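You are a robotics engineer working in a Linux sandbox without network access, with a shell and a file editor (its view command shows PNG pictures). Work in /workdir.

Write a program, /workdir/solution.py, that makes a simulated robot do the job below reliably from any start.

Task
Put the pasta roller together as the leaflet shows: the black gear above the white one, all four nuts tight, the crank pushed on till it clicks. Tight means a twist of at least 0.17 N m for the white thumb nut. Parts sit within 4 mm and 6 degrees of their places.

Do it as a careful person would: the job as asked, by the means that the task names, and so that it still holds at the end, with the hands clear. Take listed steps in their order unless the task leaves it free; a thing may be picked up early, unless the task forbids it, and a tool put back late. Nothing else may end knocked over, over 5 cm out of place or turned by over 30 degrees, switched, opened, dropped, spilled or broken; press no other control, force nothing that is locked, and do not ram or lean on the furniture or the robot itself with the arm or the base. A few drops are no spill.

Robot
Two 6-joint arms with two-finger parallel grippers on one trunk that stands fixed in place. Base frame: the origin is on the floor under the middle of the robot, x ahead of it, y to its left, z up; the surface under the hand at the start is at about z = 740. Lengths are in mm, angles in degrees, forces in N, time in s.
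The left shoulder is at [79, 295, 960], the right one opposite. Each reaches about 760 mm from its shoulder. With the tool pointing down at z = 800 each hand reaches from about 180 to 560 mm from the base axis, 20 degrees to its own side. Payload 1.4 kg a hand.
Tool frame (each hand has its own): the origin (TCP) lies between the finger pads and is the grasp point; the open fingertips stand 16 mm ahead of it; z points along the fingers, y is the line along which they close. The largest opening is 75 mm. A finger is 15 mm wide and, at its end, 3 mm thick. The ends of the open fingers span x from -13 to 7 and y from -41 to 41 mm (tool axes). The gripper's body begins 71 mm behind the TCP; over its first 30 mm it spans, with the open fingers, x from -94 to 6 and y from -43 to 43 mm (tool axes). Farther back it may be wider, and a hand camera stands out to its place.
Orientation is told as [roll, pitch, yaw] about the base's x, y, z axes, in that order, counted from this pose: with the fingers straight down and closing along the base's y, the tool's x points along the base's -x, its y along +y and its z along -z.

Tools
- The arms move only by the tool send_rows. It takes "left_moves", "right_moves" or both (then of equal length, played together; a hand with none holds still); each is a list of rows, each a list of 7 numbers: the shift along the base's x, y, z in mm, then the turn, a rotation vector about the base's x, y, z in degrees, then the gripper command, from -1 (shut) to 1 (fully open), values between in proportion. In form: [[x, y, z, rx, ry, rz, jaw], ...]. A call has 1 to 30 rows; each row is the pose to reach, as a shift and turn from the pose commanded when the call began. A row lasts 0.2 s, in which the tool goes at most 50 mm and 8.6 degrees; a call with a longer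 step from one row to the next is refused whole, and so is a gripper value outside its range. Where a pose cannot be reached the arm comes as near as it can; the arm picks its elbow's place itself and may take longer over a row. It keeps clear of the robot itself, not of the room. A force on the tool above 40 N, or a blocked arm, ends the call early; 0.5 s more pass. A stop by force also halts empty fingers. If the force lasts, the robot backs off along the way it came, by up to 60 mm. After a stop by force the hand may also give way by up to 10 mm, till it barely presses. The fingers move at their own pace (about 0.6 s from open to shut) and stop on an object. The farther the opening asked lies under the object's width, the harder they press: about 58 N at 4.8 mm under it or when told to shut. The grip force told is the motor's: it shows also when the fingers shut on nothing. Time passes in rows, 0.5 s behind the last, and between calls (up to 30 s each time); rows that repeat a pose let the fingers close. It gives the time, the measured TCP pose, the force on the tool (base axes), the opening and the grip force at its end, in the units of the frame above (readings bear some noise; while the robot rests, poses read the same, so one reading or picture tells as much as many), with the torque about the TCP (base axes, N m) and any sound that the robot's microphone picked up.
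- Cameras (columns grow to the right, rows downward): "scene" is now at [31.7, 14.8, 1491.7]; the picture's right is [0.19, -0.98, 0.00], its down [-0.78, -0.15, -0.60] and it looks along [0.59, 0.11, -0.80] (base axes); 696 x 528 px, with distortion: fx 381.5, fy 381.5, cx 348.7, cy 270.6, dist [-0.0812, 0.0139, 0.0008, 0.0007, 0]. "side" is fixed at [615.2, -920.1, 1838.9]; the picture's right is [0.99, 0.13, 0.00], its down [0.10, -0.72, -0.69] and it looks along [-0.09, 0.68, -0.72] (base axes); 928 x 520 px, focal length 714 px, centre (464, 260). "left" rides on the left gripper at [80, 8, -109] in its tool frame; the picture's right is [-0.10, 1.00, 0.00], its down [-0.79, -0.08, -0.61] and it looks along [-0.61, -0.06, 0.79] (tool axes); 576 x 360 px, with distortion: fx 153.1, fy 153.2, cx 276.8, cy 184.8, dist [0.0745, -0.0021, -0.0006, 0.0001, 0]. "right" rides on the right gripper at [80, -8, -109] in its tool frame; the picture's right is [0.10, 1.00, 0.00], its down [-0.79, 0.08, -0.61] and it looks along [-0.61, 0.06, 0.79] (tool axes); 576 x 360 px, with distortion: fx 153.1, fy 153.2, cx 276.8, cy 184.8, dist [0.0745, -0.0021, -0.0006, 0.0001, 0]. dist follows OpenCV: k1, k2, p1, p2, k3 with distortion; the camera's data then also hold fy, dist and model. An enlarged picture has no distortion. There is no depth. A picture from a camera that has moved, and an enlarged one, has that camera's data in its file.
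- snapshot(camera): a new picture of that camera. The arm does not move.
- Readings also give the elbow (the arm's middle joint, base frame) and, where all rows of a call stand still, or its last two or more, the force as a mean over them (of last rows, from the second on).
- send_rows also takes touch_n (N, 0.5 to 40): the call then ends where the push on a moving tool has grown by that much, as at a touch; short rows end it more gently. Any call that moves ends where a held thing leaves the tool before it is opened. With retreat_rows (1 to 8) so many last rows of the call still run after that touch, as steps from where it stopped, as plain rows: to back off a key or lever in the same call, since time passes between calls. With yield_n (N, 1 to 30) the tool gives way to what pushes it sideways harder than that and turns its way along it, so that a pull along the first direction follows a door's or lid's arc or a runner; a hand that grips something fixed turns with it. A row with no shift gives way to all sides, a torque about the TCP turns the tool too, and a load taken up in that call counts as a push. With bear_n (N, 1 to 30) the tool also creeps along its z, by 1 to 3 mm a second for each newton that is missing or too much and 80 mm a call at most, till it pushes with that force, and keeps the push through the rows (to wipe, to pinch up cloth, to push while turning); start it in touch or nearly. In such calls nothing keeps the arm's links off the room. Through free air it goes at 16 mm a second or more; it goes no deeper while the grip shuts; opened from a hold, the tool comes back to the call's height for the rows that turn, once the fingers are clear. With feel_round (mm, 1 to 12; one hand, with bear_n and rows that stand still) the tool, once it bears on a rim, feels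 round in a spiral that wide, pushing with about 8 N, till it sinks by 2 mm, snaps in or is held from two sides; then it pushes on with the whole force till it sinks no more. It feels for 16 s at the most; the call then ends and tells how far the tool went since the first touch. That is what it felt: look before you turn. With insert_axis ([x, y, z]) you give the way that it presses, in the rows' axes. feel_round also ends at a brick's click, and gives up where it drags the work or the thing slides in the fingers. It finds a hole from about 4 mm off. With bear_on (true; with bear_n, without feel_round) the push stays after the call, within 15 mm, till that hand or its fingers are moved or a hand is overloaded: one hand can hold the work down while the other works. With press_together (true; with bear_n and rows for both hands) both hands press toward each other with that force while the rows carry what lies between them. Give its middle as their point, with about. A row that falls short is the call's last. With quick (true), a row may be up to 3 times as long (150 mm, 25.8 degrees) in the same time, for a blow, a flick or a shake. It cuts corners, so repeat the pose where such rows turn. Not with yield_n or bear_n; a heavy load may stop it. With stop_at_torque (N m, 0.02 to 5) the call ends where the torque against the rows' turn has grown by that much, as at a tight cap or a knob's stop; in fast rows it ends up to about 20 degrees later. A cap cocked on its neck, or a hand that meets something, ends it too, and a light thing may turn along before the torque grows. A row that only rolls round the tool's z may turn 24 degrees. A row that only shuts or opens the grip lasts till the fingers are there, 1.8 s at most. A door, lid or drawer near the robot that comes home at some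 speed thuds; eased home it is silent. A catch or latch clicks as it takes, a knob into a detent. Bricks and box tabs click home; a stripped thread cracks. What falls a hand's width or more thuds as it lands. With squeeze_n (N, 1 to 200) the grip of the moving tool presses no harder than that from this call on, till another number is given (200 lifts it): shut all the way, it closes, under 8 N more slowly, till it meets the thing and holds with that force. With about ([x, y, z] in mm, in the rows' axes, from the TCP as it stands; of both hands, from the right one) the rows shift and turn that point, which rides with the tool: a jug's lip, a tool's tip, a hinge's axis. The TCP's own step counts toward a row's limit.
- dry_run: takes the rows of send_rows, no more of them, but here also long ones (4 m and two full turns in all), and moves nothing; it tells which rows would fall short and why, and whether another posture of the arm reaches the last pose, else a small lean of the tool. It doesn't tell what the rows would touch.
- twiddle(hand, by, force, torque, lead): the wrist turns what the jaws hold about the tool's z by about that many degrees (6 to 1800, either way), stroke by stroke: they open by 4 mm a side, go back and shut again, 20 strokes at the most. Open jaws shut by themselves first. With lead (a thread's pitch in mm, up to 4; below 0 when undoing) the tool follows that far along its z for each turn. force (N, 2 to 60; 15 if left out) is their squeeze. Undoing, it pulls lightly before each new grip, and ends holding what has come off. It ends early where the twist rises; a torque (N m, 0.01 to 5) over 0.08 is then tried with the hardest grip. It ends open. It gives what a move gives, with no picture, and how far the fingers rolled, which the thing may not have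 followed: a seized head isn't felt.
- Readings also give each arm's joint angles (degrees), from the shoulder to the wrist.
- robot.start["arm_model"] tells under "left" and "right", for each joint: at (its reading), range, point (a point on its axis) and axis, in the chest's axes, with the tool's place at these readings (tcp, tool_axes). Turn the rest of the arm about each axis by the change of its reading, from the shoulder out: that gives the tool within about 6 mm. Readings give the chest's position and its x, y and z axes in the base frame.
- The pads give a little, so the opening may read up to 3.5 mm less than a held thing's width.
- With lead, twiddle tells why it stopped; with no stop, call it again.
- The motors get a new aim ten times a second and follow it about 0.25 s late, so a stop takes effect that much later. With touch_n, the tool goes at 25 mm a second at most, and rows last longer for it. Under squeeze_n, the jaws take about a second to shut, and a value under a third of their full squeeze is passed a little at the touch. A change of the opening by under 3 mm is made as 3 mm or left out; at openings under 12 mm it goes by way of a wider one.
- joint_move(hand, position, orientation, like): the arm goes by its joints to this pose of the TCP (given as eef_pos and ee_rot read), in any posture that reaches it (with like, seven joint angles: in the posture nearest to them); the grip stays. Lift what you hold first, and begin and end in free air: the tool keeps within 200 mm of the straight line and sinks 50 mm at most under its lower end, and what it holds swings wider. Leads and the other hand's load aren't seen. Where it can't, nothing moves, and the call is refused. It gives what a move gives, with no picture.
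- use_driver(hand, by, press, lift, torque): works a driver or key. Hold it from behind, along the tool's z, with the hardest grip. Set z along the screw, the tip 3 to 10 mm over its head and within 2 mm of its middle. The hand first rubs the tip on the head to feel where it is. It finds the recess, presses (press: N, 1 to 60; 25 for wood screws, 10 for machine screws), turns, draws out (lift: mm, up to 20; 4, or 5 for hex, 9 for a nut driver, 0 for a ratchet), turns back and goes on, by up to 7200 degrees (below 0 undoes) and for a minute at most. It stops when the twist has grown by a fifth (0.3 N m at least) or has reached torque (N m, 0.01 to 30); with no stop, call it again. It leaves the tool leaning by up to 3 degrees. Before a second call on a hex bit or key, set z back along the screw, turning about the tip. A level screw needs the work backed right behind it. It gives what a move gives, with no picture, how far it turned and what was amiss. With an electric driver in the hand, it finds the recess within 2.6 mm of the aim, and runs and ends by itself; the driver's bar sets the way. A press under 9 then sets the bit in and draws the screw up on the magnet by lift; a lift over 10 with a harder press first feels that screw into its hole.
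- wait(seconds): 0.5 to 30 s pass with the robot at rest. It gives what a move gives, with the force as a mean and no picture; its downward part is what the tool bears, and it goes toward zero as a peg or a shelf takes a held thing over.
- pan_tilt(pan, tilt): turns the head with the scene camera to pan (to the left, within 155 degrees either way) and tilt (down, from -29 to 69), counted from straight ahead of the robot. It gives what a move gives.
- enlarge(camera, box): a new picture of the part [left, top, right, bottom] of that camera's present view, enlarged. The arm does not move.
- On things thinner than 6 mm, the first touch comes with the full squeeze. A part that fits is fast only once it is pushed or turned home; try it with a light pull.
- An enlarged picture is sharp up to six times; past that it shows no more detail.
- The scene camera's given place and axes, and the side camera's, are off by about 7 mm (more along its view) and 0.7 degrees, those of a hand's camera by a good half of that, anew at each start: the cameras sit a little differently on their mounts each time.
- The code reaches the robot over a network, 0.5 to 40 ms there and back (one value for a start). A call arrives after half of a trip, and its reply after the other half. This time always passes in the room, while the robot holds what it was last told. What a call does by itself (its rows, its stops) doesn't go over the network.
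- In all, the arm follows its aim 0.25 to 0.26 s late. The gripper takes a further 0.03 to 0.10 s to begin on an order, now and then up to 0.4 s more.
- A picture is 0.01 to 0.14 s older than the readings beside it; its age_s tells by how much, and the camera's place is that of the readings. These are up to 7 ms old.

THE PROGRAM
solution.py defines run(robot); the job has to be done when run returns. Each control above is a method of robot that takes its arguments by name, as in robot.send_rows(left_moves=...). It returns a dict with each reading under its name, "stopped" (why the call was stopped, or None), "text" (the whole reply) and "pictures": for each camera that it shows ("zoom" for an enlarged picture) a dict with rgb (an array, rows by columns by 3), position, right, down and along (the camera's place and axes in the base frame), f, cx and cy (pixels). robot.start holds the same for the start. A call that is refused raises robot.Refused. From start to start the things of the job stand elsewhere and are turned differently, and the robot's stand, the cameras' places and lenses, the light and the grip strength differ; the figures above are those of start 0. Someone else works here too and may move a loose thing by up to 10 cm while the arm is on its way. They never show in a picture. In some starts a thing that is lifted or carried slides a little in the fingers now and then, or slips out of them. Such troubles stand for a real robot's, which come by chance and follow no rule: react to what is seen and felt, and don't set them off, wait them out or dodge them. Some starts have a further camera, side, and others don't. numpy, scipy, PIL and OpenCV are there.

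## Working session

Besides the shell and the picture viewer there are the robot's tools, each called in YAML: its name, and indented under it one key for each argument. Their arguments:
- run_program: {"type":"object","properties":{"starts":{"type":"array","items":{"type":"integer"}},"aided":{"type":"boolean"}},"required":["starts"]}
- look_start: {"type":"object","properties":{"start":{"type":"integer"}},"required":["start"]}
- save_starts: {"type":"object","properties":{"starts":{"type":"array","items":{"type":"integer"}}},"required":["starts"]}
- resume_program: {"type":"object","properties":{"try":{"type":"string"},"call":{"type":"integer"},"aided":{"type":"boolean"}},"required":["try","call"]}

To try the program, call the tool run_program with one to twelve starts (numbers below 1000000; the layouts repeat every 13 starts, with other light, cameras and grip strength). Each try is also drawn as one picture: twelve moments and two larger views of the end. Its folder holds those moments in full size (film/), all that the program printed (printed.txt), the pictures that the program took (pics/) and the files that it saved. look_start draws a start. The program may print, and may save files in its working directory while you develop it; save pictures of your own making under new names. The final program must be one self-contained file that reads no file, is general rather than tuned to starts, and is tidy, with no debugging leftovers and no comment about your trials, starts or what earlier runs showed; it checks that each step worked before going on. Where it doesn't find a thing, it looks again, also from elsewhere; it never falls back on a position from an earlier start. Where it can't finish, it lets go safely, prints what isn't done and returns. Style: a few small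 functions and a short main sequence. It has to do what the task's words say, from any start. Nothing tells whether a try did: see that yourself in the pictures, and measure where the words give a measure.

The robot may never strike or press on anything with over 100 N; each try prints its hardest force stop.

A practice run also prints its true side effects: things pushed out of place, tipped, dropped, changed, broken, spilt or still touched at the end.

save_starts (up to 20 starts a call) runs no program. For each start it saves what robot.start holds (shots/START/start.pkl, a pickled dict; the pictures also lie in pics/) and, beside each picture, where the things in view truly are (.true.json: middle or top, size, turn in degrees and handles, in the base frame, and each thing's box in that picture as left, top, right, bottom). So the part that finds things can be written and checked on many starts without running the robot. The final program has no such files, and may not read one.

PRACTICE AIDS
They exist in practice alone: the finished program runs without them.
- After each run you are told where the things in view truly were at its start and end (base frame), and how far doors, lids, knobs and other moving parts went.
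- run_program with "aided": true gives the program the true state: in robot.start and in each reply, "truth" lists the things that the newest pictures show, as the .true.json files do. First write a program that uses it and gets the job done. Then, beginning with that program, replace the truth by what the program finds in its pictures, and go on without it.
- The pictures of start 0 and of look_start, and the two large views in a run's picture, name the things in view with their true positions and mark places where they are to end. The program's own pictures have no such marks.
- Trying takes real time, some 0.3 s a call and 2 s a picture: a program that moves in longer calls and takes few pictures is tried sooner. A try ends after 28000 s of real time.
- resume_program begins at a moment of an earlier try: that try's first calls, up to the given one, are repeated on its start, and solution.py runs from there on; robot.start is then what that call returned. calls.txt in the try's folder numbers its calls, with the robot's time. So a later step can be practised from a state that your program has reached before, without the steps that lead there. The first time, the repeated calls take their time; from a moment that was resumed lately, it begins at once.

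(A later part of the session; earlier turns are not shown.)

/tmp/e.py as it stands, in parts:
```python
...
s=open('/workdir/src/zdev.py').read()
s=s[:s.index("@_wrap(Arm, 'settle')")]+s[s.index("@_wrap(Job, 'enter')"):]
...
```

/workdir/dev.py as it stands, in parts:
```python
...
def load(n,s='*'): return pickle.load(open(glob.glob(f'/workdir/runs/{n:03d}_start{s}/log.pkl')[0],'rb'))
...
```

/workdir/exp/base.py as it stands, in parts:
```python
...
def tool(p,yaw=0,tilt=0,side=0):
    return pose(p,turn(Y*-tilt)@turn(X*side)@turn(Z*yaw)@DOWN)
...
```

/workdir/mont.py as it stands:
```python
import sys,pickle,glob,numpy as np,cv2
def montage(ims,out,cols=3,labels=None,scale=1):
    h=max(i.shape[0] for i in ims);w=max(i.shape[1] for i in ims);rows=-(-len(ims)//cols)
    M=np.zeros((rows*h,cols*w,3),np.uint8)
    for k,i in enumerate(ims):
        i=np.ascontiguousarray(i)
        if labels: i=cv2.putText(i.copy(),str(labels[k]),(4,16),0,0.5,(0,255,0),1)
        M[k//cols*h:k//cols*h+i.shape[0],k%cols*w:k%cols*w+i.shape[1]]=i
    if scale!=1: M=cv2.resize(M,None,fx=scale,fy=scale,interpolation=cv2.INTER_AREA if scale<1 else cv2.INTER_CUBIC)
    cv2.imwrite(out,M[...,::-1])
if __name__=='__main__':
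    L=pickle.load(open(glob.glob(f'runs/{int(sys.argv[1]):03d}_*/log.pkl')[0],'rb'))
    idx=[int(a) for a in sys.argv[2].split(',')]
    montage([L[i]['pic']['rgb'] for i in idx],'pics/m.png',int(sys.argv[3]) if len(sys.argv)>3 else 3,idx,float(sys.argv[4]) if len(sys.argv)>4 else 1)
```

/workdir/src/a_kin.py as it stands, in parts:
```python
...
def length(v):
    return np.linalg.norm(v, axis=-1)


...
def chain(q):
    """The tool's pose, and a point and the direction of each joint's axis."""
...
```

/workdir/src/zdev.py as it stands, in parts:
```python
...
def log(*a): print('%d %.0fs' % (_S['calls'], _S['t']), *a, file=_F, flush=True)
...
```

run_program:
  starts: [2,3,7,11]

```text
start 2: the program ran to its end; ended at 1854 s after 1136 calls; force stops 0; side effects: none; picture: runs/015_start2/film.png
truly, at the start (base frame, mm): red roller frame middle [535.0, 105.0, 808.0], turned -68.0 degrees; white-geared roller middle [425.0, 419.0, 770.0], turned -2.0 degrees; feed table middle [573.0, 468.0, 785.0], turned -92.0 degrees; bridge plate middle [568.0, 333.0, 753.0], turned -2.0 degrees; black-geared roller middle [495.0, 407.0, 770.0], turned -2.0 degrees; feed table middle [661.0, 465.0, 785.0], turned -92.0 degrees; bridge plate middle [648.0, 330.0, 753.0], turned -2.0 degrees; brass bearing block middle [435.0, -91.0, 765.0], turned -90.0 degrees; brass bearing block middle [435.0, -157.0, 765.0], turned -90.0 degrees; brass bearing block middle [435.0, -223.0, 765.0], turned -90.0 degrees; brass bearing block middle [435.0, -289.0, 765.0], turned -90.0 degrees; flour tray middle [595.0, -130.0, 758.0], turned -90.0 degrees; white thumb nut middle [502.0, -91.0, 756.0], turned 90.0 degrees; white thumb nut middle [502.0, -157.0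, 756.0], turned 90.0 degrees; white thumb nut middle [502.0, -223.0, 756.0], turned 90.0 degrees; white thumb nut middle [502.0, -289.0, 756.0], turned 90.0 degrees
truly, at the end (base frame, mm): red roller frame middle [351.0, 81.0, 808.0], turned -90.0 degrees; white-geared roller middle [351.0, 88.0, 812.0], turned 0.0 degrees; feed table middle [638.0, 442.0, 785.0], turned -101.0 degrees; bridge plate middle [350.0, 161.0, 859.0], turned 89.0 degrees; black-geared roller middle [351.0, 76.0, 846.0], turned -180.0 degrees; feed table middle [677.0, 485.0, 771.0], turned -124.0 degrees; bridge plate middle [635.0, 330.0, 753.0], turned -5.0 degrees; brass bearing block middle [352.0, 1.0, 836.0], turned -90.0 degrees; brass bearing block middle [351.0, 161.0, 836.0], turned 90.0 degrees; brass bearing block middle [352.0, 0.0, 802.0], turned -89.0 degrees; brass bearing block middle [351.0, 161.0, 802.0], turned 90.0 degrees; flour tray middle [351.0, 81.0, 762.0], turned 90.0 degrees; white thumb nut middle [502.0, -91.0, 756.0], turned 90.0 degrees; white thumb nut middle [327.0, 0.0, 872.0], turned -52.0 degrees; white thumb nut middle [377.0, 1.0, 872.0], turned -29.0 degrees; white thumb nut middle [326.0, 160.0, 872.0], turned -75.0 degrees

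start 3: the program ran to its end; ended at 1791 s after 1185 calls; force stops 0; side effects: none; picture: runs/015_start3/film.png
truly, at the start (base frame, mm): red roller frame middle [562.0, 82.0, 808.0], turned -90.0 degrees; white-geared roller middle [432.0, 403.0, 770.0], turned -6.0 degrees; feed table middle [582.0, 442.0, 785.0], turned -96.0 degrees; bridge plate middle [569.0, 308.0, 753.0], turned -6.0 degrees; black-geared roller middle [500.0, 386.0, 770.0], turned -6.0 degrees; feed table middle [670.0, 433.0, 785.0], turned -96.0 degrees; bridge plate middle [648.0, 300.0, 753.0], turned -6.0 degrees; brass bearing block middle [444.0, -71.0, 765.0], turned -90.0 degrees; brass bearing block middle [443.0, -137.0, 765.0], turned -90.0 degrees; brass bearing block middle [443.0, -203.0, 765.0], turned -90.0 degrees; brass bearing block middle [442.0, -269.0, 765.0], turned -90.0 degrees; flour tray middle [603.0, -111.0, 758.0], turned -90.0 degrees; white thumb nut middle [511.0, -72.0, 756.0], turned 90.0 degrees; white thumb nut middle [510.0, -138.0, 756.0], turned 90.0 degrees; white thumb nut middle [510.0, -204.0, 756.0], turned 90.0 degrees; white thumb nut middle [509.0, -270.0, 756.0], turned 90.0 degrees
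truly, at the end (base frame, mm): red roller frame middle [349.0, 83.0, 808.0], turned -89.0 degrees; white-geared roller middle [348.0, 89.0, 812.0], turned 1.0 degrees; feed table middle [408.0, 84.0, 789.0], turned 91.0 degrees; bridge plate middle [346.0, 163.0, 859.0], turned 92.0 degrees; black-geared roller middle [348.0, 82.0, 846.0], turned -179.0 degrees; feed table middle [243.0, 507.0, 777.0], turned 69.0 degrees; bridge plate middle [350.0, 4.0, 859.0], turned 91.0 degrees; brass bearing block middle [350.0, 2.0, 836.0], turned -89.0 degrees; brass bearing block middle [347.0, 163.0, 836.0], turned 91.0 degrees; brass bearing block middle [350.0, 3.0, 802.0], turned -88.0 degrees; brass bearing block middle [347.0, 163.0, 802.0], turned 91.0 degrees; flour tray middle [348.0, 83.0, 762.0], turned 91.0 degrees; white thumb nut middle [326.0, 2.0, 872.0], turned -145.0 degrees; white thumb nut middle [376.0, 4.0, 872.0], turned 102.0 degrees; white thumb nut middle [322.0, 162.0, 872.0], turned -150.0 degrees; white thumb nut middle [372.0, 163.0, 872.0], turned -175.0 degrees

start 7: the program ran to its end; ended at 1705 s after 1111 calls; force stops 0; side effects: none; picture: runs/015_start7/film.png
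truly, at the start (base frame, mm): red roller frame middle [556.0, 130.0, 808.0], turned -86.0 degrees; white-geared roller middle [429.0, 400.0, 770.0], turned 6.0 degrees; feed table middle [568.0, 471.0, 785.0], turned -84.0 degrees; bridge plate middle [583.0, 336.0, 753.0], turned 6.0 degrees; black-geared roller middle [499.0, 399.0, 770.0], turned 6.0 degrees; feed table middle [655.0, 480.0, 785.0], turned -84.0 degrees; bridge plate middle [662.0, 345.0, 753.0], turned 6.0 degrees; brass bearing block middle [426.0, -97.0, 765.0], turned -88.0 degrees; brass bearing block middle [428.0, -163.0, 765.0], turned -88.0 degrees; brass bearing block middle [431.0, -229.0, 765.0], turned -88.0 degrees; brass bearing block middle [433.0, -295.0, 765.0], turned -88.0 degrees; flour tray middle [587.0, -130.0, 758.0], turned -88.0 degrees; white thumb nut middle [493.0, -94.0, 756.0], turned 92.0 degrees; white thumb nut middle [495.0, -160.0, 756.0], turned 92.0 degrees; white thumb nut middle [498.0, -226.0, 756.0], turned 92.0 degrees; white thumb nut middle [500.0, -292.0, 756.0], turned 92.0 degrees
truly, at the end (base frame, mm): red roller frame middle [338.0, 87.0, 808.0], turned -94.0 degrees; white-geared roller middle [337.0, 93.0, 812.0], turned -4.0 degrees; feed table middle [398.0, 82.0, 789.0], turned -94.0 degrees; bridge plate middle [342.0, 167.0, 859.0], turned -94.0 degrees; black-geared roller middle [337.0, 86.0, 846.0], turned -4.0 degrees; feed table middle [277.0, 91.0, 789.0], turned -94.0 degrees; bridge plate middle [331.0, 7.0, 859.0], turned -94.0 degrees; brass bearing block middle [343.0, 167.0, 802.0], turned -94.0 degrees; brass bearing block middle [332.0, 7.0, 802.0], turned -94.0 degrees; brass bearing block middle [343.0, 167.0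, 836.0], turned 86.0 degrees; brass bearing block middle [332.0, 7.0, 836.0], turned -94.0 degrees; flour tray middle [337.0, 86.0, 762.0], turned 86.0 degrees; white thumb nut middle [368.0, 165.0, 872.0], turned -179.0 degrees; white thumb nut middle [318.0, 168.0, 872.0], turned -35.0 degrees; white thumb nut middle [357.0, 5.0, 872.0], turned -119.0 degrees; white thumb nut middle [307.0, 9.0, 872.0], turned -105.0 degrees

start 11: the program ran to its end; ended at 1832 s after 1212 calls; force stops 0; side effects: none; picture: runs/015_start11/film.png
truly, at the start (base frame, mm): red roller frame middle [519.0, 156.0, 808.0], turned -90.0 degrees; white-geared roller middle [429.0, 435.0, 770.0], turned -1.0 degrees; feed table middle [575.0, 488.0, 785.0], turned -91.0 degrees; bridge plate middle [574.0, 353.0, 753.0], turned -1.0 degrees; black-geared roller middle [499.0, 425.0, 770.0], turned -1.0 degrees; feed table middle [663.0, 487.0, 785.0], turned -91.0 degrees; bridge plate middle [654.0, 352.0, 753.0], turned -1.0 degrees; brass bearing block middle [438.0, -87.0, 765.0], turned -89.0 degrees; brass bearing block middle [439.0, -153.0, 765.0], turned -89.0 degrees; brass bearing block middle [441.0, -219.0, 765.0], turned -89.0 degrees; brass bearing block middle [442.0, -285.0, 765.0], turned -89.0 degrees; flour tray middle [598.0, -122.0, 758.0], turned -89.0 degrees; white thumb nut middle [504.0, -85.0, 756.0], turned 91.0 degrees; white thumb nut middle [506.0, -151.0, 756.0], turned 91.0 degrees; white thumb nut middle [508.0, -217.0, 756.0], turned 91.0 degrees; white thumb nut middle [509.0, -283.0, 756.0], turned 91.0 degrees
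truly, at the end (base frame, mm): red roller frame middle [342.0, 73.0, 808.0], turned -93.0 degrees; white-geared roller middle [342.0, 80.0, 812.0], turned -3.0 degrees; feed table middle [401.0, 70.0, 789.0], turned 87.0 degrees; bridge plate middle [346.0, 154.0, 859.0], turned 87.0 degrees; black-geared roller middle [342.0, 72.0, 846.0], turned -3.0 degrees; feed table middle [281.0, 76.0, 789.0], turned -93.0 degrees; bridge plate middle [336.0, -6.0, 859.0], turned 87.0 degrees; brass bearing block middle [346.0, 153.0, 802.0], turned -93.0 degrees; brass bearing block middle [337.0, -7.0, 802.0], turned -92.0 degrees; brass bearing block middle [346.0, 154.0, 836.0], turned 87.0 degrees; brass bearing block middle [337.0, -7.0, 836.0], turned -93.0 degrees; flour tray middle [342.0, 74.0, 762.0], turned 87.0 degrees; white thumb nut middle [371.0, 152.0, 872.0], turned -149.0 degrees; white thumb nut middle [321.0, 155.0, 872.0], turned -59.0 degrees; white thumb nut middle [362.0, -8.0, 872.0], turned 31.0 degrees; white thumb nut middle [312.0, -5.0, 872.0], turned -30.0 degrees
```

```bash
cd /workdir; cat > sm <<'E'
#!/bin/bash
# sm run [starts]: summary of setbacks
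r=$(printf %03d $1); shift
for d in ${@:-$(ls -d runs/${r}_* | sed 's/.*start//' | sort -n)}; do echo "== $d"; grep -E "STEP|SETBACK|heard|REFUSED|Error" runs/${r}_start$d/log.txt | sed -e 's/ TEXT [a-z_]* / /' -e 's/| stops so far.*//' -e 's/; the commanded.*//' | awk '/STEP/{s=$4; t=$1; next} {printf "[%s@%s] %s\n", s, t, substr($0,1,110)}'; done
E
chmod +x sm; ./sm 15
```

```text
== 2
[1@33] 53 84s SETBACK stopped in row 18 (left hand): the arm was blocked
[3@185] 189 305s SETBACK the feed table does not show where it was
[3@185] 205 324s SETBACK the feed table does not show where it was
[3@185] 221 343s SETBACK the feed table does not show where it was
[4@227] 230 357s SETBACK the feed table does not show where it was
[4@227] 252 413s SETBACK the feed table does not show where it was
[4@227] 268 431s SETBACK the feed table does not show where it was
[12@418] 439 779s SETBACK no way to take the bridge
[12@418] 462 818s SETBACK the bridge does not show where it was
[12@418] 492 872s SETBACK the bridge does not show where it was
[13@498] 557 970s SETBACK the nut does not go in
[13@498] 589 1023s SETBACK the nut does not show where it was
[13@498] 612 1062s SETBACK the nut does not show where it was
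[14@618] 621 1081s SETBACK the nut does not show where it was
[14@618] 724 1240s SETBACK stopped in row 14 (left hand): the held thing left the tool
[14@618] 753 1280s SETBACK stopped in row 8 (left hand): the held thing left the tool
[14@618] 782 1318s SETBACK stopped in row 8 (left hand): the held thing left the tool
[15@789] 873 1466s SETBACK stopped in row 11 (right hand): the held thing left the tool
[15@789] 903 1508s SETBACK stopped in row 11 (right hand): the held thing left the tool
[15@789] 933 1552s SETBACK stopped in row 10 (right hand): the held thing left the tool
[16@940] 1028 1701s SETBACK stopped in row 10 (right hand): the held thing left the tool
[16@940] 1057 1743s SETBACK stopped in row 8 (right hand): the held thing left the tool
[16@940] 1086 1784s SETBACK stopped in row 8 (right hand): the held thing left the tool
[17@1093] 1131 1849s heard: snap
== 3
[1@33] 40 60s SETBACK stopped in row 12 (right hand): the arm was blocked
[1@33] 54 84s SETBACK stopped in row 18 (left hand): the arm was blocked
[1@33] 68 108s SETBACK stopped in row 18 (right hand): the arm was blocked
[1@33] 81 129s SETBACK stopped in row 18 (left hand): the arm was blocked
[1@33] 95 152s SETBACK stopped in row 14 (right hand): the arm was blocked
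[1@33] 166 250s SETBACK the frame does not come nearer
[4@253] 265 414s SETBACK the feed table does not show where it was
[4@253] 283 434s SETBACK the fingers missed the feed table
[4@253] 302 455s SETBACK the fingers missed the feed table
[13@510] 616 976s SETBACK stopped in row 14 (left hand): the held thing left the tool
[13@510] 635 998s SETBACK stopped in row 7 (left hand): the held thing left the tool
[13@510] 654 1018s SETBACK stopped in row 7 (left hand): the held thing left the tool
[14@661] 756 1184s SETBACK stopped in row 14 (left hand): the held thing left the tool
[14@661] 775 1206s SETBACK stopped in row 7 (left hand): the held thing left the tool
[14@661] 794 1227s SETBACK stopped in row 7 (left hand): the held thing left the tool
[15@801] 885 1370s SETBACK stopped in row 1 (right hand): the held thing left the tool
[15@801] 904 1394s SETBACK stopped in row 7 (right hand): the held thing left the tool
[15@801] 924 1419s SETBACK stopped in row 7 (right hand): the held thing left the tool
[16@931] 1015 1564s SETBACK stopped in row 14 (right hand): the held thing left the tool
[16@931] 1034 1588s SETBACK stopped in row 7 (right hand): the held thing left the tool
[16@931] 1053 1611s SETBACK stopped in row 8 (right hand): the held thing left the tool
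[17@1060] 1124 1710s SETBACK the crank does not go in
== 7
[1@33] 40 60s SETBACK stopped in row 25 (left hand): the arm was blocked
[1@33] 52 78s SETBACK stopped in row 21 (left hand): the arm was blocked
[1@33] 78 118s SETBACK stopped in row 9 (left hand): the arm was blocked
[1@33] 159 226s SETBACK the frame does not come nearer
[1@33] 191 264s SETBACK stopped in row 8 (left hand): the arm was blocked
[1@33] 216 298s SETBACK stopped in row 7 (right hand): the arm was blocked
[2@235] 309 465s SETBACK the tray does not go in
[14@672] 767 1198s SETBACK stopped in row 14 (left hand): the held thing left the tool
[14@672] 785 1220s SETBACK stopped in row 8 (left hand): the held thing left the tool
[14@672] 803 1240s SETBACK stopped in row 8 (left hand): the held thing left the tool
[15@810] 901 1400s SETBACK stopped in row 13 (right hand): the held thing left the tool
[15@810] 920 1426s SETBACK stopped in row 9 (right hand): the held thing left the tool
[15@810] 938 1450s SETBACK stopped in row 8 (right hand): the held thing left the tool
[16@945] 1030 1597s SETBACK stopped in row 14 (right hand): the held thing left the tool
[16@945] 1048 1621s SETBACK stopped in row 7 (right hand): the held thing left the tool
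[16@945] 1066 1644s SETBACK stopped in row 7 (right hand): the held thing left the tool
== 11
[1@33] 52 77s SETBACK stopped in row 17 (left hand): the arm was blocked
[1@33] 157 215s SETBACK the frame does not come nearer
[2@183] 247 372s SETBACK the tray does not go in
[15@731] 813 1267s SETBACK stopped in row 13 (right hand): the held thing left the tool
[15@731] 831 1290s SETBACK stopped in row 7 (right hand): the held thing left the tool
[15@731] 849 1314s SETBACK stopped in row 8 (right hand): the held thing left the tool
[16@856] 936 1453s SETBACK stopped in row 14 (right hand): the held thing left the tool
[16@856] 954 1476s SETBACK stopped in row 8 (right hand): the held thing left the tool
[16@856] 972 1500s SETBACK stopped in row 14 (right hand): the held thing left the tool
[17@979] 1031 1584s SETBACK the crank does not go in
[17@979] 1126 1707s SETBACK the crank does not go in
[17@979] 1198 1812s SETBACK the crank does not go in
```

View /workdir/runs/015_start7/film.png

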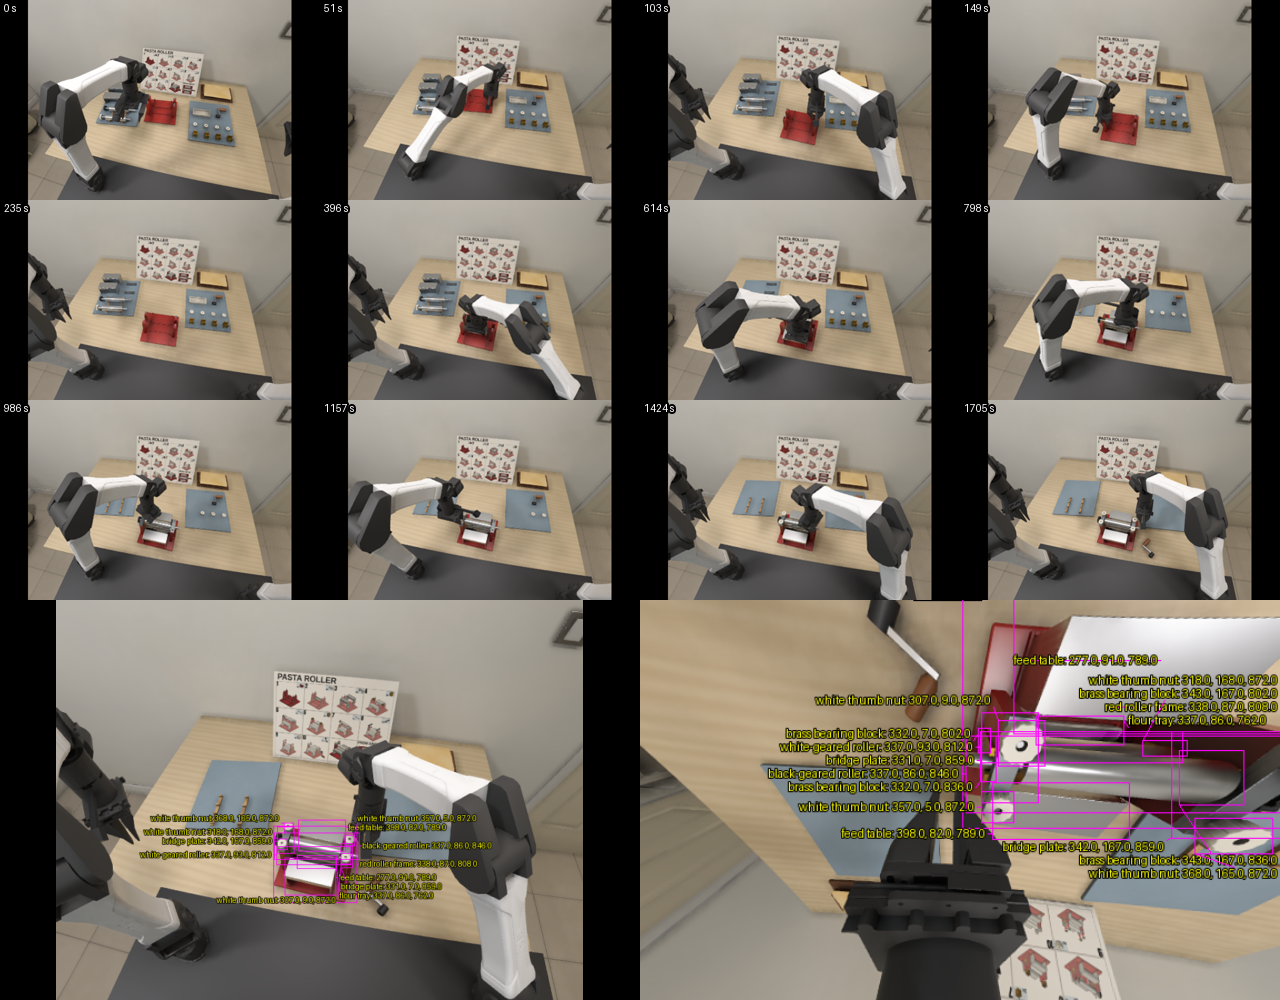

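```bash
cd /workdir && for s in 2 3 7 11; do echo "== $s: $(ls runs/015_start$s/pics/*.png | wc -l) pics"; for f in $(ls -tr runs/015_start$s/ck*.pkl); do k=$(basename $f .pkl); echo -n "${k#ck}:$(date -r $f +%H:%M)($(grep "CK ${k#ck}$" runs/015_start$s/log.txt | cut -d' ' -f1,2)) "; done; echo; done; ls -la --time-style=full-iso runs/015_start7 | grep -v ck | cut -c25-; ls runs/015_start7/pics | sed 's/.*_//' | sort | uniq -c; nproc
```

```text
== 2: 327 pics
1:02:05(33 46s) 2:02:10(124 188s) 3:02:14(185 296s) 4:02:16(227 352s) 5:02:19(274 439s) 6:02:21(292 467s) 7:02:22(308 492s) 8:02:23(326 522s) 9:02:24(346 554s) 10:02:30(384 675s) 11:02:31(402 705s) 12:02:32(418 729s) 13:02:38(498 882s) 14:02:47(618 1070s) 15:03:00(789 1327s) 16:03:10(940 1561s) 17:03:22(1093 1794s) 18:03:26(1136 1854s) 
== 3: 223 pics
1:02:05(33 45s) 2:02:12(179 258s) 3:02:16(230 352s) 4:02:17(253 390s) 5:02:19(309 463s) 6:02:24(371 564s) 7:02:25(389 591s) 8:02:26(406 618s) 9:02:28(436 676s) 10:02:29(454 703s) 11:02:30(471 730s) 12:02:30(487 754s) 13:02:32(510 798s) 14:02:43(661 1027s) 15:02:52(801 1235s) 16:03:02(931 1428s) 17:03:10(1060 1620s) 18:03:22(1185 1791s) 
== 7: 194 pics
1:02:05(33 45s) 2:02:14(235 324s) 3:02:22(358 527s) 4:02:24(378 560s) 5:02:26(409 614s) 6:02:27(425 639s) 7:02:28(442 664s) 8:02:29(460 693s) 9:02:30(480 728s) 10:02:31(497 754s) 11:02:32(529 798s) 12:02:34(546 826s) 13:02:36(570 872s) 14:02:45(672 1037s) 15:02:55(810 1249s) 16:03:06(945 1459s) 17:03:16(1073 1654s) 18:03:20(1111 1705s) 
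== 11: 214 pics
1:02:05(33 45s) 2:02:12(183 242s) 3:02:19(288 426s) 4:02:21(309 464s) 5:02:22(341 516s) 6:02:23(357 541s) 7:02:24(374 566s) 8:02:28(428 635s) 9:02:29(447 666s) 10:02:30(468 699s) 11:02:31(489 731s) 12:02:32(506 757s) 13:02:34(529 802s) 14:02:42(631 969s) 15:02:50(731 1132s) 16:03:00(856 1323s) 17:03:10(979 1510s) 18:03:32(1212 1832s) 

t    4096 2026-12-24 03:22:11.272042648 +0000 .
t    4096 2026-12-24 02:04:18.811845571 +0000 ..
t   23622 1970-01-01 00:00:00.000000000 +0000 calls.txt
t    4096 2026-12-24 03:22:10.748042625 +0000 film
t 1274341 1970-01-01 00:00:00.000000000 +0000 film.png
t  131805 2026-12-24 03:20:11.780037608 +0000 log.txt
t  429260 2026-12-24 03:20:11.804037609 +0000 mov.pkl
t   20480 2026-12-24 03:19:56.538000659 +0000 pics
t       0 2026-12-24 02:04:18.437497709 +0000 printed.txt
t   75443 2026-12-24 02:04:17.784703072 +0000 solution.py
t   12288 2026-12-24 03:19:56.808036976 +0000 v
      1 left.json
      1 left.png
      1 right.json
      1 right.png
      2 scene.json
      2 scene.png
      1 side.json
      1 side.png
    189 zoom.json
    189 zoom.png
2
```

```bash
cd /workdir && ./lg 15 2 1093 1200 'TEXT.*far: .$' | cut -c1-130; ./lg 15 7 1080 1200 'TEXT.*far: .$|fit' | cut -c1-130
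```

```text
1093 1794s go r 16 [211 -449 1010] err [-1.2 0.5 1.5] w 9.9 F [3 -1 1] M 0.07
1093 1794s CK 17
1093 1794s STEP 17
1093 1794s plan crank [614 -258 759] 'right' 7 [20.5  19.48 7.83] [0  0.5  -0.87] 'q' [5. 54. 77. 17. -0. -7] 'to' [351. -16. 847]
1094 1797s go r 11 [580 -242 806] err [-2.1 3.8 -2.7] w 22.0 F [-4 -0 1] M 0.0
1096 1798s fit right crank f490 score 0.77/0.78 [1.01 1.69 -2.23 0.16 0.36 -0.25] [-1.82 0.42 -0.01 0 -0 0.73]
1097 1800s go r 9 [604 -240 767] err [-0.2 0.8 1.3] w 22.0 F [-4 -0 1] M -0.05
1098 1801s grip r 0 6.1 58.0
1099 1806s go r 18 [374 -59 843] err [-1.7 0 -1.7] w 6.1 F [-1 -0 1] M 0.0
1101 1806s fit right frame f388 score 0.66/0.46 [0.22 -1.22 -0.34 -0.05 0.02 -0.08] [0.08 0.25 -0 0 -0 -0.23]
1101 1806s fit right crank f388 score 0.77/0.77 [-0.07 0.48 -0.03 0.43 0.42 0.27]
1101 1806s fit right crank f388 score 0.78/0.78 [-0.1 0.6 -0.1 0.43 0.38 0.24]
1101 1806s GAP [2.76 -0.76 13.85] [-0.04 0.61 0.45]
1102 1808s go r 6 [373 -51 844] err [-1.6 -0.9 -2.2] w 6.1 F [-5 -3 -1] M 0.05
1102 1808s GAP [2.18 -1.49 5.76] [0.18 -0.11 -0.43]
1103 1810s go r 2 [373 -51 844] err [-1.6 -0.6 -0.9] w 6.1 F [-1 -1 -2] M 0.0
1103 1810s GAP [0.87 -1.66 5.6] [-0.13 -0.34 -0.38]
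1104 1811s go r 5 [373 -44 844] err [-2.6 -5.1 -1.2] w 6.1 F [-4 -4 0] M 0.05
1104 1811s GAP [1.16 -2.51 3.02] [0.07 -0.8 -0.91]
1105 1813s go r 8 [374 -45 845] err [-2.3 1.6 -0.1] w 6.1 F [-3 -6 -2] M 0.05
1105 1813s GAP [-0.63 -0.85 -2.68] [0.19 -0.12 -0.48]
1106 1814s go r 4 [373 -36 844] err [-1.4 -6.6 -0.2] w 6.1 F [-4 -9 0] M 0.1
1106 1814s GAP [0.16 -1.31 -3] [-0.03 -0.9 -0.87]
1108 1816s fit right frame f385 score 0.69/0.47 [-0.63 -1.18 0.5 -0.11 -0.07 -0.04] [-1.05 0.12 0 0 -0 -0]
1108 1816s fit right crank f385 score 0.76/0.76 [-0.06 0.51 -0.29 -0.04 0.09 0.4]
1108 1816s fit right crank f385 score 0.74/0.74 [-0.08 0.64 -0.36 -0.01 0.08 0.39]
1108 1816s GAP [1.16 -0.53 -0.78] [-0.37 -0.51 -0.85]
1109 1819s go r 12 [372 -35 843] err [0.1 6.7 -1] w 6.1 F [2 -5 4] M 0.04
1109 1819s GAP [2.41 -1.07 -16.19] [-0.23 1.38 0.4]
1110 1820s go r 4 [373 -35 845] err [-1 5.6 -1.8] w 6.1 F [-4 -5 -1] M -0.03
1110 1820s GAP [1.48 -1.09 -15.05] [-0.28 0.87 -0.03]
1112 1821s fit right frame f383 score 0.69/0.44 [-0.98 -0.2 -0.06 -0.11 0.02 0.14] [0.03 -0.96 0 0 -0 0.37]
1112 1821s fit right crank f383 score 0.80/0.80 [0.22 -1.01 0.61 -0.51 0.07 1.08]
1112 1821s fit right crank f383 score 0.81/0.81 [0.24 -1.19 0.69 -0.54 0.1 1.18]
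1112 1821s GAP [0.24 -0.17 -14.8] [-0.67 1.68 -0.55]
1113 1825s go r 14 [373 -26 844] err [0.1 -2.9 0.5] w 6.1 F [-1 -10 -0] M 0.19
1113 1825s GAP [-0.68 -0.15 -15.83] [-0.36 0.16 -0.44]
1115 1826s fit right frame f383 score 0.68/0.43 [0.1 0.24 0.44 0.04 -0.03 -0.1] [-1.27 0.64 0 -0 -0 -0.1]
1115 1826s fit right crank f383 score 0.81/0.81 [-0.12 0.7 -0.08 0.09 0.87 0.17]
1115 1826s fit right crank f383 score 0.82/0.82 [-0.14 0.85 -0.16 0.1 0.86 0.16]
1115 1826s GAP [0.11 -0.21 -14.98] [-0.27 0.96 -0.33]
1116 1829s go r 11 [373 -25 845] err [-0.4 -3.3 0.8] w 6.1 F [-2 -12 -0] M 0.17
1116 1829s GAP [-1.31 -0.53 -15.63] [-0.37 0.47 -0.84]
1118 1830s fit right frame f386 score 0.62/0.41 [-0.12 -0.46 0.02 -0.01 -0.06 -0.13] [-0.28 0.83 0 -0 -0 -0.34]
1118 1830s fit right crank f386 score 0.82/0.82 [-0.02 0.2 -0.05 0.13 0.34 0.12]
1118 1830s fit right crank f386 score 0.82/0.82 [-0.03 0.24 -0.08 0.13 0.34 0.12]
1118 1830s GAP [-1.13 -0.6 -14.87] [-0.77 0.84 -0.67]
1119 1833s go r 11 [373 -25 845] err [-0.2 -3 2] w 6.1 F [-2 -15 -1] M 0.19
1119 1833s GAP [-2.51 -0.51 -15.67] [-0.77 0.35 -1.08]
1121 1834s fit right frame f386 score 0.62/0.40 [0.13 -0.18 0.32 0.03 -0.1 -0.01] [-0.52 0.1 0 -0.01 0 -0.04]
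1121 1834s fit right crank f386 score 0.84/0.84 [0.07 -0.11 0.11 -0.07 0.07 0.04]
1121 1834s fit right crank f386 score 0.84/0.84 [0.08 -0.12 0.13 -0.06 0.09 0.02]
1121 1834s GAP [-2.29 -0.74 -14.9] [-0.83 0.39 -1.04]
1122 1837s go r 11 [373 -24 845] err [-0.4 -3 2.2] w 6.1 F [2 -12 -0] M 0.27
1122 1837s GAP [-2.68 -0.75 -15.6] [-0.94 0.21 -1.02]
1124 1838s fit right frame f386 score 0.65/0.41 [0.12 0.08 0.17 0.02 0.02 0.02] [-0.71 -0.33 0 0 0 0.11]
1124 1838s fit right crank f386 score 0.83/0.83 [0.1 -0.17 0.13 -0.02 0.15 0.1]
1124 1838s fit right crank f386 score 0.83/0.83 [0.1 -0.2 0.14 -0.02 0.15 0.1]
1124 1838s GAP [-2.72 -0.79 -14.89] [-0.81 0.37 -1.07]
1125 1841s go r 11 [373 -23 845] err [-0.5 -2.7 2.1] w 6.5 F [5 -13 1] M 0.28
1125 1841s GAP [-2.6 -0.77 -15.92] [-0.82 0.19 -1.04]
1127 1842s fit right frame f389 score 0.65/0.40 [0.05 -0.33 0.17 0.04 0.01 -0.01] [-0.69 0.07 0 0 0 -0.02]
1127 1842s fit right crank f389 score 0.84/0.84 [0.02 0.05 0.01 -0.02 0.02 -0.2]
1127 1842s fit right crank f389 score 0.86/0.86 [0.02 0.06 0.01 -0.02 -0.01 -0.27]
1127 1842s GAP [-2.42 -0.81 -14.89] [-0.65 0.07 -1.07]
1128 1845s go r 10 [373 -23 845] err [-1.1 -3.5 2.4] w 6.5 F [5 -16 -1] M 0.25
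1128 1845s GAP [-2.87 -1.38 -15.14] [-0.75 0.15 -1.09]
1130 1846s fit right frame f386 score 0.65/0.40 [-0.09 -0.15 -0.2 0.05 0.02 0] [-0.18 -0.35 -0.01 0 0.01 -0.05]
1130 1846s fit right crank f386 score 0.85/0.85 [0.05 -0.27 0.17 -0.12 0.15 0.55]
1130 1846s fit right crank f386 score 0.85/0.85 [0.05 -0.29 0.17 -0.13 0.13 0.55]
1130 1846s GAP [-3.38 -1.01 -14.79] [-1.19 0.5 -1.24]
1131 1849s TEXT send_rows heard: snap
1131 1849s go r 13 [372 -23 845] err [-0.3 -1.8 2.4] w 6.5 F [3 -20 -0] M 0.28
1131 1849s GAP [-2.98 -0.65 -16.61] [-0.99 0.51 -1]
1133 1850s fit right frame f386 score 0.64/0.40 [-0.08 -0.36 0.26 0.09 0.04 -0.02] [-0.53 0.31 0.01 0 0 -0.06]
1133 1850s fit right crank f386 score 0.84/0.84 [-0.05 -0 -0.01 0.03 -0.01 -0.06]
1133 1850s fit right crank f386 score 0.84/0.84 [-0.05 -0 -0.01 0.02 -0.01 -0.06]
1133 1850s GAP [-2.87 -0.69 -15.78] [-1.03 0.38 -0.92]
1136 1854s go r 4 [374 -32 882] err [-1.6 -1 -2.7] w 13.3 F [4 1 -1] M 0.0
1136 1854s CK 18
1081 1666s GAP [0.68 0.01 13.09] [-0.44 2.28 1.31]
1082 1668s go r 7 [357 -49 843] err [-1.3 -2.1 -0.2] w 6.1 F [-2 -4 -1] M -0.01
1082 1668s GAP [0.31 -0.99 6.97] [0.16 -0.05 -0.07]
1083 1670s go r 6 [357 -42 843] err [-1.2 -2.1 -0.5] w 6.1 F [-4 -3 -0] M 0.07
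1083 1670s GAP [0.58 -0.93 0.07] [0.08 -0.49 -0.35]
1084 1672s go r 5 [358 -44 844] err [1.3 11.7 0.5] w 6.1 F [-4 -4 -4] M 0.04
1084 1672s GAP [-2 1.76 -12.68] [0.09 2.37 0.19]
1085 1673s go r 4 [358 -35 843] err [-0 6.4 -0.6] w 6.1 F [-2 -5 -2] M 0.13
1085 1673s GAP [0.04 -0.56 -15.71] [-0.21 1.67 0.03]
1087 1674s GAP [1.82 0.19 -15.07] [0.01 1.28 0.39]
1088 1679s go r 18 [358 -25 844] err [-0.2 -2.5 -0.2] w 6.3 F [-2 -9 -2] M 0.14
1088 1679s GAP [0.06 -0.05 -16.49] [-0.27 -0.05 -0.3]
1090 1680s GAP [-0.13 0.01 -15.13] [-0.23 0.38 -0.55]
1091 1682s go r 7 [358 -24 844] err [-0.3 -3.2 -0.1] w 6.3 F [-2 -10 -2] M 0.18
1091 1682s GAP [-0.14 -0.13 -15.87] [-0.33 -0.12 -0.65]
1093 1683s GAP [-0.2 -0.08 -15.04] [-0.34 0.06 -0.65]
1094 1685s go r 7 [358 -24 844] err [-0.1 -3.3 0] w 6.3 F [-1 -12 -2] M 0.14
1094 1685s GAP [-0.35 0.03 -15.61] [-0.33 -0.14 -0.85]
1096 1686s GAP [0.04 -0.01 -14.88] [-0.3 -0.32 -0.82]
1097 1689s go r 8 [358 -23 844] err [0 -3.3 0.1] w 6.3 F [5 -10 -2] M 0.11
1097 1689s GAP [-0.41 0.17 -15.49] [-0.4 -0.22 -0.83]
1099 1690s GAP [-0.2 -0.1 -14.82] [-0.7 0.02 -0.9]
1100 1693s go r 10 [358 -23 844] err [-0.3 -3.1 -0.4] w 6.3 F [3 -14 -3] M 0.19
1100 1693s GAP [0.04 -0.2 -15.46] [-0.6 0.02 -0.8]
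1102 1694s GAP [-0.11 -0.12 -14.84] [-0.56 -0.02 -0.84]
1103 1696s go r 9 [358 -22 844] err [-0.3 -3.3 -0.3] w 6.3 F [-2 -19 -6] M 0.17
1103 1696s GAP [-0.1 -0.2 -15.29] [-0.56 0.07 -0.85]
1105 1698s GAP [0.03 -0.04 -14.85] [-0.6 -0.04 -0.87]
1106 1700s go r 9 [358 -22 844] err [-0 -3.1 0.1] w 6.3 F [2 -18 -6] M 0.2
1106 1700s GAP [-0.48 0.04 -15.48] [-0.61 0.06 -0.76]
1108 1701s GAP [-0.35 -0.08 -14.8] [-0.69 -0.01 -0.85]
1111 1705s go r 4 [360 -35 877] err [-1.5 -1.6 -2.6] w 13.2 F [-1 -1 -1] M 0.05
1111 1705s CK 18
```

```bash
cd /workdir && sed -n 38,44p runs/015_start7/calls.txt | cut -c1-200; ./lg 15 7 33 160 'TEXT.*far: .$|grip' | sed -e 's/cost.*//' | cut -c1-150 | head -64
```

```text
38 53.2 s send_rows
39 54.1 s send_rows
40 60.1 s send_rows
41 60.9 s send_rows
42 62.1 s send_rows
43 63.9 s send_rows
44 64.6 s joint_move
33 45s fit left mat f263 score 0.77/0.77 [-3.15 3.26 0.18 -0.29 0.19 -0.13] [0.47 2.74 0.01 0 -0 -0.75]
33 45s CK 1
33 45s STEP 1
33 45s plan frame [561 129 808] 'left' 16 [80  -29.47 73.61] [0  0.31 -0.95] 'q' [-29. 60. 52. 50. 7. 29] 'to' [423. 73. 740] [-45. 31. 105. 24. 2. 15
34 47s go l 7 [510 45 894] err [2.2 -0.6 -1.9] w 33.4 F [-6 4 -1] M -0.05
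36 48s fit left frame f260 score 0.84/0.84 [-0.28 0.45 -0.3 -0.26 0.16 0.09] [0.26 0.37 -0 0 -0 0.08]
37 51s go l 10 [537 47 813] err [-1.2 0.4 -1.8] w 33.4 F [-6 3 0] M 0.03
38 53s go l 8 [538 47 815] err [0.8 -0.4 -0.6] w 33.4 F [-8 4 0] M 0.0
40 60s TEXT send_rows stopped in row 25 left hand: the arm was blocked; the commanded pose is now the measured one
40 60s SETBACK stopped in row 25 left hand: the arm was blocked; the commanded pose is now the measured one
43 64s go l 6 [356 25 883] err [-4.9 -4.5 -2.1] w 22.9 F [0 1 -2] M -0.03
46 66s fit left frame f254 score 0.81/0.81 [-1.93 3.03 0.07 0.01 -0 0.31]
46 66s fit left frame f254 score 0.85/0.80 [2.71 1.02 0.2 -0.25 0.01 0.07] [-1.18 -2.94 0 0 -0 -0.1]
46 66s plan frame [445 74 809] 'left' 16 [-80. -27. 78] [0. 0. -1] 'q' [-20. 47. 76. 54. -3. -8] 'to' [354. 87. 740] [-24. 21. 119. 36. -3. 30] 
47 68s go l 9 [458 158 913] err [1 1.2 0.1] w 33.0 F [-3 0 -0] M 0.02
49 70s fit left frame f293 score 0.86/0.83 [-0.28 1.02 -0.37 -0.16 -0.27 -0.13] [-0.59 1.37 -0 -0 -0 -0.11]
50 72s go l 10 [459 158 818] err [-0.6 0.2 1] w 33.0 F [-0 0 2] M -0.02
52 78s TEXT send_rows stopped in row 21 left hand: the arm was blocked; the commanded pose is now the measured one
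52 78s SETBACK stopped in row 21 left hand: the arm was blocked; the commanded pose is now the measured one
55 82s go l 7 [337 159 902] err [-10.9 -2 -3.5] w 22.9 F [1 -0 -1] M -0.04
58 84s fit left frame f292 score 0.78/0.78 [-0.42 6.28 0.07 -0.01 -0 0.63]
58 84s fit left frame f292 score 0.82/0.79 [-0.43 1.35 1.43 0.16 -0.12 -0.01] [-1.3 0.38 0 -0 0 0.08]
58 84s plan frame [395 84 809] 'right' 16 [80. -27. 78] [0. 0. -1] 'q' [42. 49. 72. 57. -0. -36] 'to' [360. 82. 740] [46. 40. 89. 50. -0. -53] 
59 87s go l 10 [220 449 1011] err [-1.1 0.1 2.6] w 22.9 F [-0 -1 -3] M 0.03
60 90s go r 12 [374 2 913] err [4.1 -2.3 -1.6] w 33.0 F [-0 -1 1] M -0.02
62 91s fit right frame f290 score 0.89/0.85 [0.31 0.43 0.01 0.34 -0.17 -0.16] [2.04 0.95 0 -0 0 -0.12]
63 94s go r 11 [375 -0 818] err [-0 -0.8 -1.4] w 33.0 F [1 1 2] M -0.01
65 97s TEXT send_rows right hand out of reach approached as far as the arm can: row 10 row 10: the arm would meet the robot's body; short by 7.0 mm an
65 97s go r 9 [321 7 816] err [-0.1 6.2 -1.5] w 16.2 F [23 -4 4] M -0.27
68 102s go r 6 [347 5 901] err [12.6 0.5 -2.2] w 22.9 F [-1 0 -2] M -0.05
71 104s fit right frame f261 score 0.88/0.88 [5.42 8.57 -0 -0.01 0 1.18]
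71 104s fit right frame f261 score 0.88/0.84 [0.34 1.13 -0.09 0 -0.15 -0.07] [-1.2 -0.19 0 -0 0 0.12]
71 104s plan frame [377 79 808] 'left' 16 [-80. -27. 78] [0. 0. -1] 'q' [-23. 28. 109. 40. -3. 18] 'to' [351. 85. 740] [-25. 21. 119. 37. -3. 28] 
72 108s go r 14 [218 -449 1008] err [-0.9 1.4 -0.6] w 22.9 F [2 -1 2] M -0.02
73 110s go l 10 [355 160 913] err [0.1 -0.8 -0.7] w 33.0 F [-3 2 -1] M 0.0
75 111s fit left frame f293 score 0.87/0.83 [-0.79 0.9 0.07 -0.06 -0.04 -0.1] [-1.11 -1.27 -0 -0 0 0.23]
76 114s go l 11 [353 161 818] err [-1.1 -0.6 0.4] w 33.0 F [-0 0 1] M -0.04
78 118s TEXT send_rows left hand out of reach approached as far as the arm can: row 8 row 8: the arm would meet the robot's body; short by 9.0 mm and 
78 118s SETBACK stopped in row 9 left hand: the arm was blocked; the commanded pose is now the measured one
81 122s go l 7 [331 161 902] err [-9.8 -2.2 -3.1] w 22.9 F [-0 0 -1] M -0.03
84 123s fit left frame f291 score 0.85/0.85 [-0.55 1.3 0.03 -0.01 -0 0.23]
84 123s fit left frame f291 score 0.86/0.82 [-0.02 -0.47 0.65 0.08 -0.2 -0.03] [0.51 0.39 0 -0 -0 0.01]
84 123s plan frame [369 80 809] 'left' 16 [-80. -27. 78] [0. 0. -1] 'q' [-24. 25. 112. 39. -3. 21] 'to' [350. 87. 740] [-24. 20. 120. 37. -3. 29] 
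85 126s go l 7 [343 161 913] err [-0.6 -0.8 -0.9] w 33.0 F [-4 0 -1] M 0.07
87 127s fit left frame f293 score 0.87/0.82 [-0.07 -0.47 -0.09 0.15 0.02 -0.03] [0.12 0.12 0 0 0 -0.05]
88 130s go l 11 [343 161 818] err [-0.3 -0.1 0.2] w 33.0 F [0 0 2] M -0.03
90 132s TEXT send_rows left hand out of reach approached as far as the arm can: row 6 row 6: the arm would meet the robot's body; short by 4.0 mm and 
90 132s go l 6 [314 164 818] err [14.8 -5.3 -2.4] w 16.0 F [26 -2 9] M -0.18
93 137s go l 7 [353 156 901] err [17.5 -4.3 -1.5] w 23.1 F [0 0 -2] M -0.01
96 139s fit left frame f258 score 0.85/0.85 [-0.66 1.68 0 -0.01 0 0.35]
96 139s fit left frame f258 score 0.85/0.82 [0.09 0.87 0.08 0.02 -0.09 -0.05] [-0.81 0.23 -0 -0 0 0.03]
96 139s plan frame [369 81 809] 'left' 16 [-80. -27. 78] [0. 0. -1] 'q' [-24. 25. 112. 39. -3. 22] 'to' [352. 86. 740] [-25. 21. 119. 37. -3. 29] 
97 141s go l 8 [342 161 913] err [-0.7 -1.3 0.3] w 33.0 F [3 -2 -0] M -0.04
99 142s fit left frame f294 score 0.87/0.81 [0.16 -0.24 0.36 -0.09 0.05 0.04] [0.53 0.11 0 0 -0 0.04]
100 145s go l 11 [342 161 818] err [-1.7 -0.2 -1] w 33.0 F [0 -0 2] M -0.04
102 148s TEXT send_rows left hand out of reach approached as far as the arm can: row 6 row 6: the arm would meet the robot's body; short by 10.0 mm an
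102 148s go l 5 [315 162 816] err [11.6 -3.7 -2.4] w 16.0 F [25 1 10] M -0.14
105 153s go l 7 [350 158 901] err [17.1 -3.7 -2] w 23.1 F [-1 0 -2] M -0.01
108 154s fit left frame f263 score 0.83/0.83 [-0.4 0.51 -0.01 -0.01 0.01 0.38]
108 154s fit left frame f263 score 0.84/0.81 [-0.39 0.35 -0.03 0.07 -0.15 -0.1] [-0.08 0.83 0 -0 0 0.07]
108 154s plan frame [367 82 808] 'left' 16 [-80. -27. 78] [0. 0. -1] 'q' [-24. 25. 113. 39. -3. 23] 'to' [351. 87. 740] [-24. 20. 120. 37. -3. 29] 
109 157s go l 8 [340 161 913] err [-1.6 -1 -0.4] w 33.0 F [4 -0 1] M -0.05
111 158s fit left frame f293 score 0.87/0.82 [0.03 0.23 0.72 -0.1 0.1 -0.03] [0.87 0.06 0 0 -0 0.07]
112 161s go l 11 [340 160 818] err [-1.2 -0.9 -0.4] w 33.0 F [1 1 2] M 0.01
```

```bash
cd /workdir && python - <<'E'
from dev import *
def tau(m):
    q=m[8]; tool,pts,ax=chain(q); J=np.c_[np.cross(ax,tool[:3,3]-pts)/1000,ax]
    return -J@m[9]
for s in (7,2):
  M=pickle.load(open(f'runs/015_start{s}/mov.pkl','rb'))
  for m in M[-9:]:
    d=m[5]-m[8]
    print(None if m[7] is None else length(m[7]).round(),'d',d.round(1),'tau',tau(m).round(1),'k',(tau(m)/np.radians(d)).round(0),'dev',length((chain(m[5])[0]-chain(m[8])[0])[:3,3]).round(0))
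D=[];T=[]
for s in (2,3,7,11):
  for m in pickle.load(open(f'runs/015_start{s}/mov.pkl','rb')):
    d=m[5]-m[8]
    if np.abs(d).max()<6 and m[6] not in ('frame','crank'): D.append(np.radians(d));T.append(tau(m))
D,T=np.array(D),np.array(T)
for j in range(6):
    A=np.c_[D[:,j],np.ones(len(D))]; w=np.ones(len(D))
    for _ in range(10):
        c=np.linalg.lstsq(A*w[:,None],T[:,j]*w,rcond=None)[0]; r=T[:,j]-A@c; w=1/np.sqrt(1+(r/np.median(np.abs(r))/3)**2)
    print(j,c,np.median(np.abs(r)))
E
```

```text
4.0 d [ 0.7  0.3 -1.4  0.1  1.3 -1.4] tau [ 0.8 -1.1 -1.7 -0.9  0.4 -0.3] k [  66. -183.   69. -775.   19.   14.] dev 13.0
6.0 d [ 1.6  0.2 -1.7 -2.3  3.7 -2.5] tau [ 1.9 -1.3 -2.4 -1.4  0.7 -0.5] k [  67. -328.   81.   34.   10.   12.] dev 31.0
8.0 d [ 2.1 -0.1 -1.7 -3.7  4.9 -3.2] tau [ 2.4 -1.3 -2.5 -1.5  0.8 -0.6] k [ 65. 787.  84.  23.  10.  12.] dev 41.0
10.0 d [ 2.6 -0.4 -1.8 -5.8  6.1 -3.7] tau [ 3.1 -0.8 -2.3 -1.2  1.1 -0.7] k [ 68. 125.  73.  12.  10.  10.] dev 53.0
12.0 d [ 2.9 -1.8 -1.2 -7.1  7.5 -4.3] tau [ 4.3 -0.5 -0.6  0.1  1.5 -0.5] k [85. 17. 30. -1. 12.  7.] dev 64.0
14.0 d [ 3.3 -1.7 -1.9 -7.6  8.7 -5. ] tau [ 4.5 -1.2 -2.1 -0.9  1.6 -0.8] k [78. 40. 62.  7. 11.  9.] dev 73.0
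16.0 d [ 3.7 -1.8 -2.5 -8.6 10.  -5.5] tau [ 4.9 -3.2 -4.9 -2.3  2.  -1. ] k [ 76. 102. 113.  16.  11.  10.] dev 84.0
18.0 d [ 4.1 -1.9 -2.6 -9.6 11.4 -6. ] tau [ 5.6 -2.7 -3.7 -1.5  2.1 -1. ] k [78. 81. 82.  9. 11.  9.] dev 93.0
None d [ 0.2 -1.  -0.4  0.3 -0.2 -0.5] tau [-0.  -0.5 -0.5 -0.2  0.  -0.1] k [-12.  26.  71. -44.  -2.   9.] dev 9.0
4.0 d [ 0.2  0.3 -1.  -0.5  2.  -0.4] tau [ 0.3 -1.  -2.1 -1.3  0.3 -0.2] k [  89. -239.  121.  166.    8.   28.] dev 11.0
6.0 d [ 2.   0.6 -1.6 -2.2  3.8 -2.8] tau [ 2.5 -0.6 -1.8 -1.3  0.8 -0.6] k [ 73. -57.  65.  33.  12.  13.] dev 32.0
8.0 d [ 2.6  0.5 -1.8 -3.2  4.8 -3.5] tau [ 3.2 -0.9 -2.4 -1.8  1.1 -0.7] k [ 71. -99.  76.  31.  13.  12.] dev 42.0
10.0 d [ 3.   0.1 -1.4 -4.8  6.3 -4.4] tau [ 3.8 -1.3 -3.2 -2.2  1.4 -0.9] k [  74. -709.  130.   27.   13.   11.] dev 51.0
12.0 d [ 3.3 -0.  -1.2 -6.6  7.9 -4.9] tau [ 3.8 -0.7 -1.7 -1.2  1.3 -0.8] k [   65. 38251.    83.    10.     9.     9.] dev 61.0
14.0 d [ 3.7 -0.2 -1.  -7.5  9.4 -5.3] tau [ 5.1  0.1 -0.7 -0.7  1.7 -0.8] k [ 78. -22.  43.   5.  11.   9.] dev 68.0
16.0 d [ 4.2 -0.8 -1.5 -8.3 10.9 -5.8] tau [ 5.9 -0.8 -1.7 -1.2  2.1 -0.9] k [81. 55. 64.  8. 11.  9.] dev 81.0
18.0 d [ 4.6 -0.6 -1.6 -9.  12.1 -6.5] tau [ 6.5 -0.6 -2.4 -1.8  2.2 -1.2] k [81. 54. 87. 11. 11. 10.] dev 88.0
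None d [ 0.1 -1.  -0.8  0.5 -0.1 -0.5] tau [ 0.6 -0.1  0.8  1.   0.2  0.1] k [273.   3. -57. 110. -78.  -8.] dev 11.0
0 [37.56 -0.01] 0.1643159837753751
1 [22.08  0.35] 0.4407237165763417
2 [64.56  0.12] 0.5060684736727261
3 [7.71 0.23] 0.457620205789321
4 [ 8.15 -0.01] 0.08876758898886383
5 [ 0.79 -0.  ] 0.06271016773084592
```

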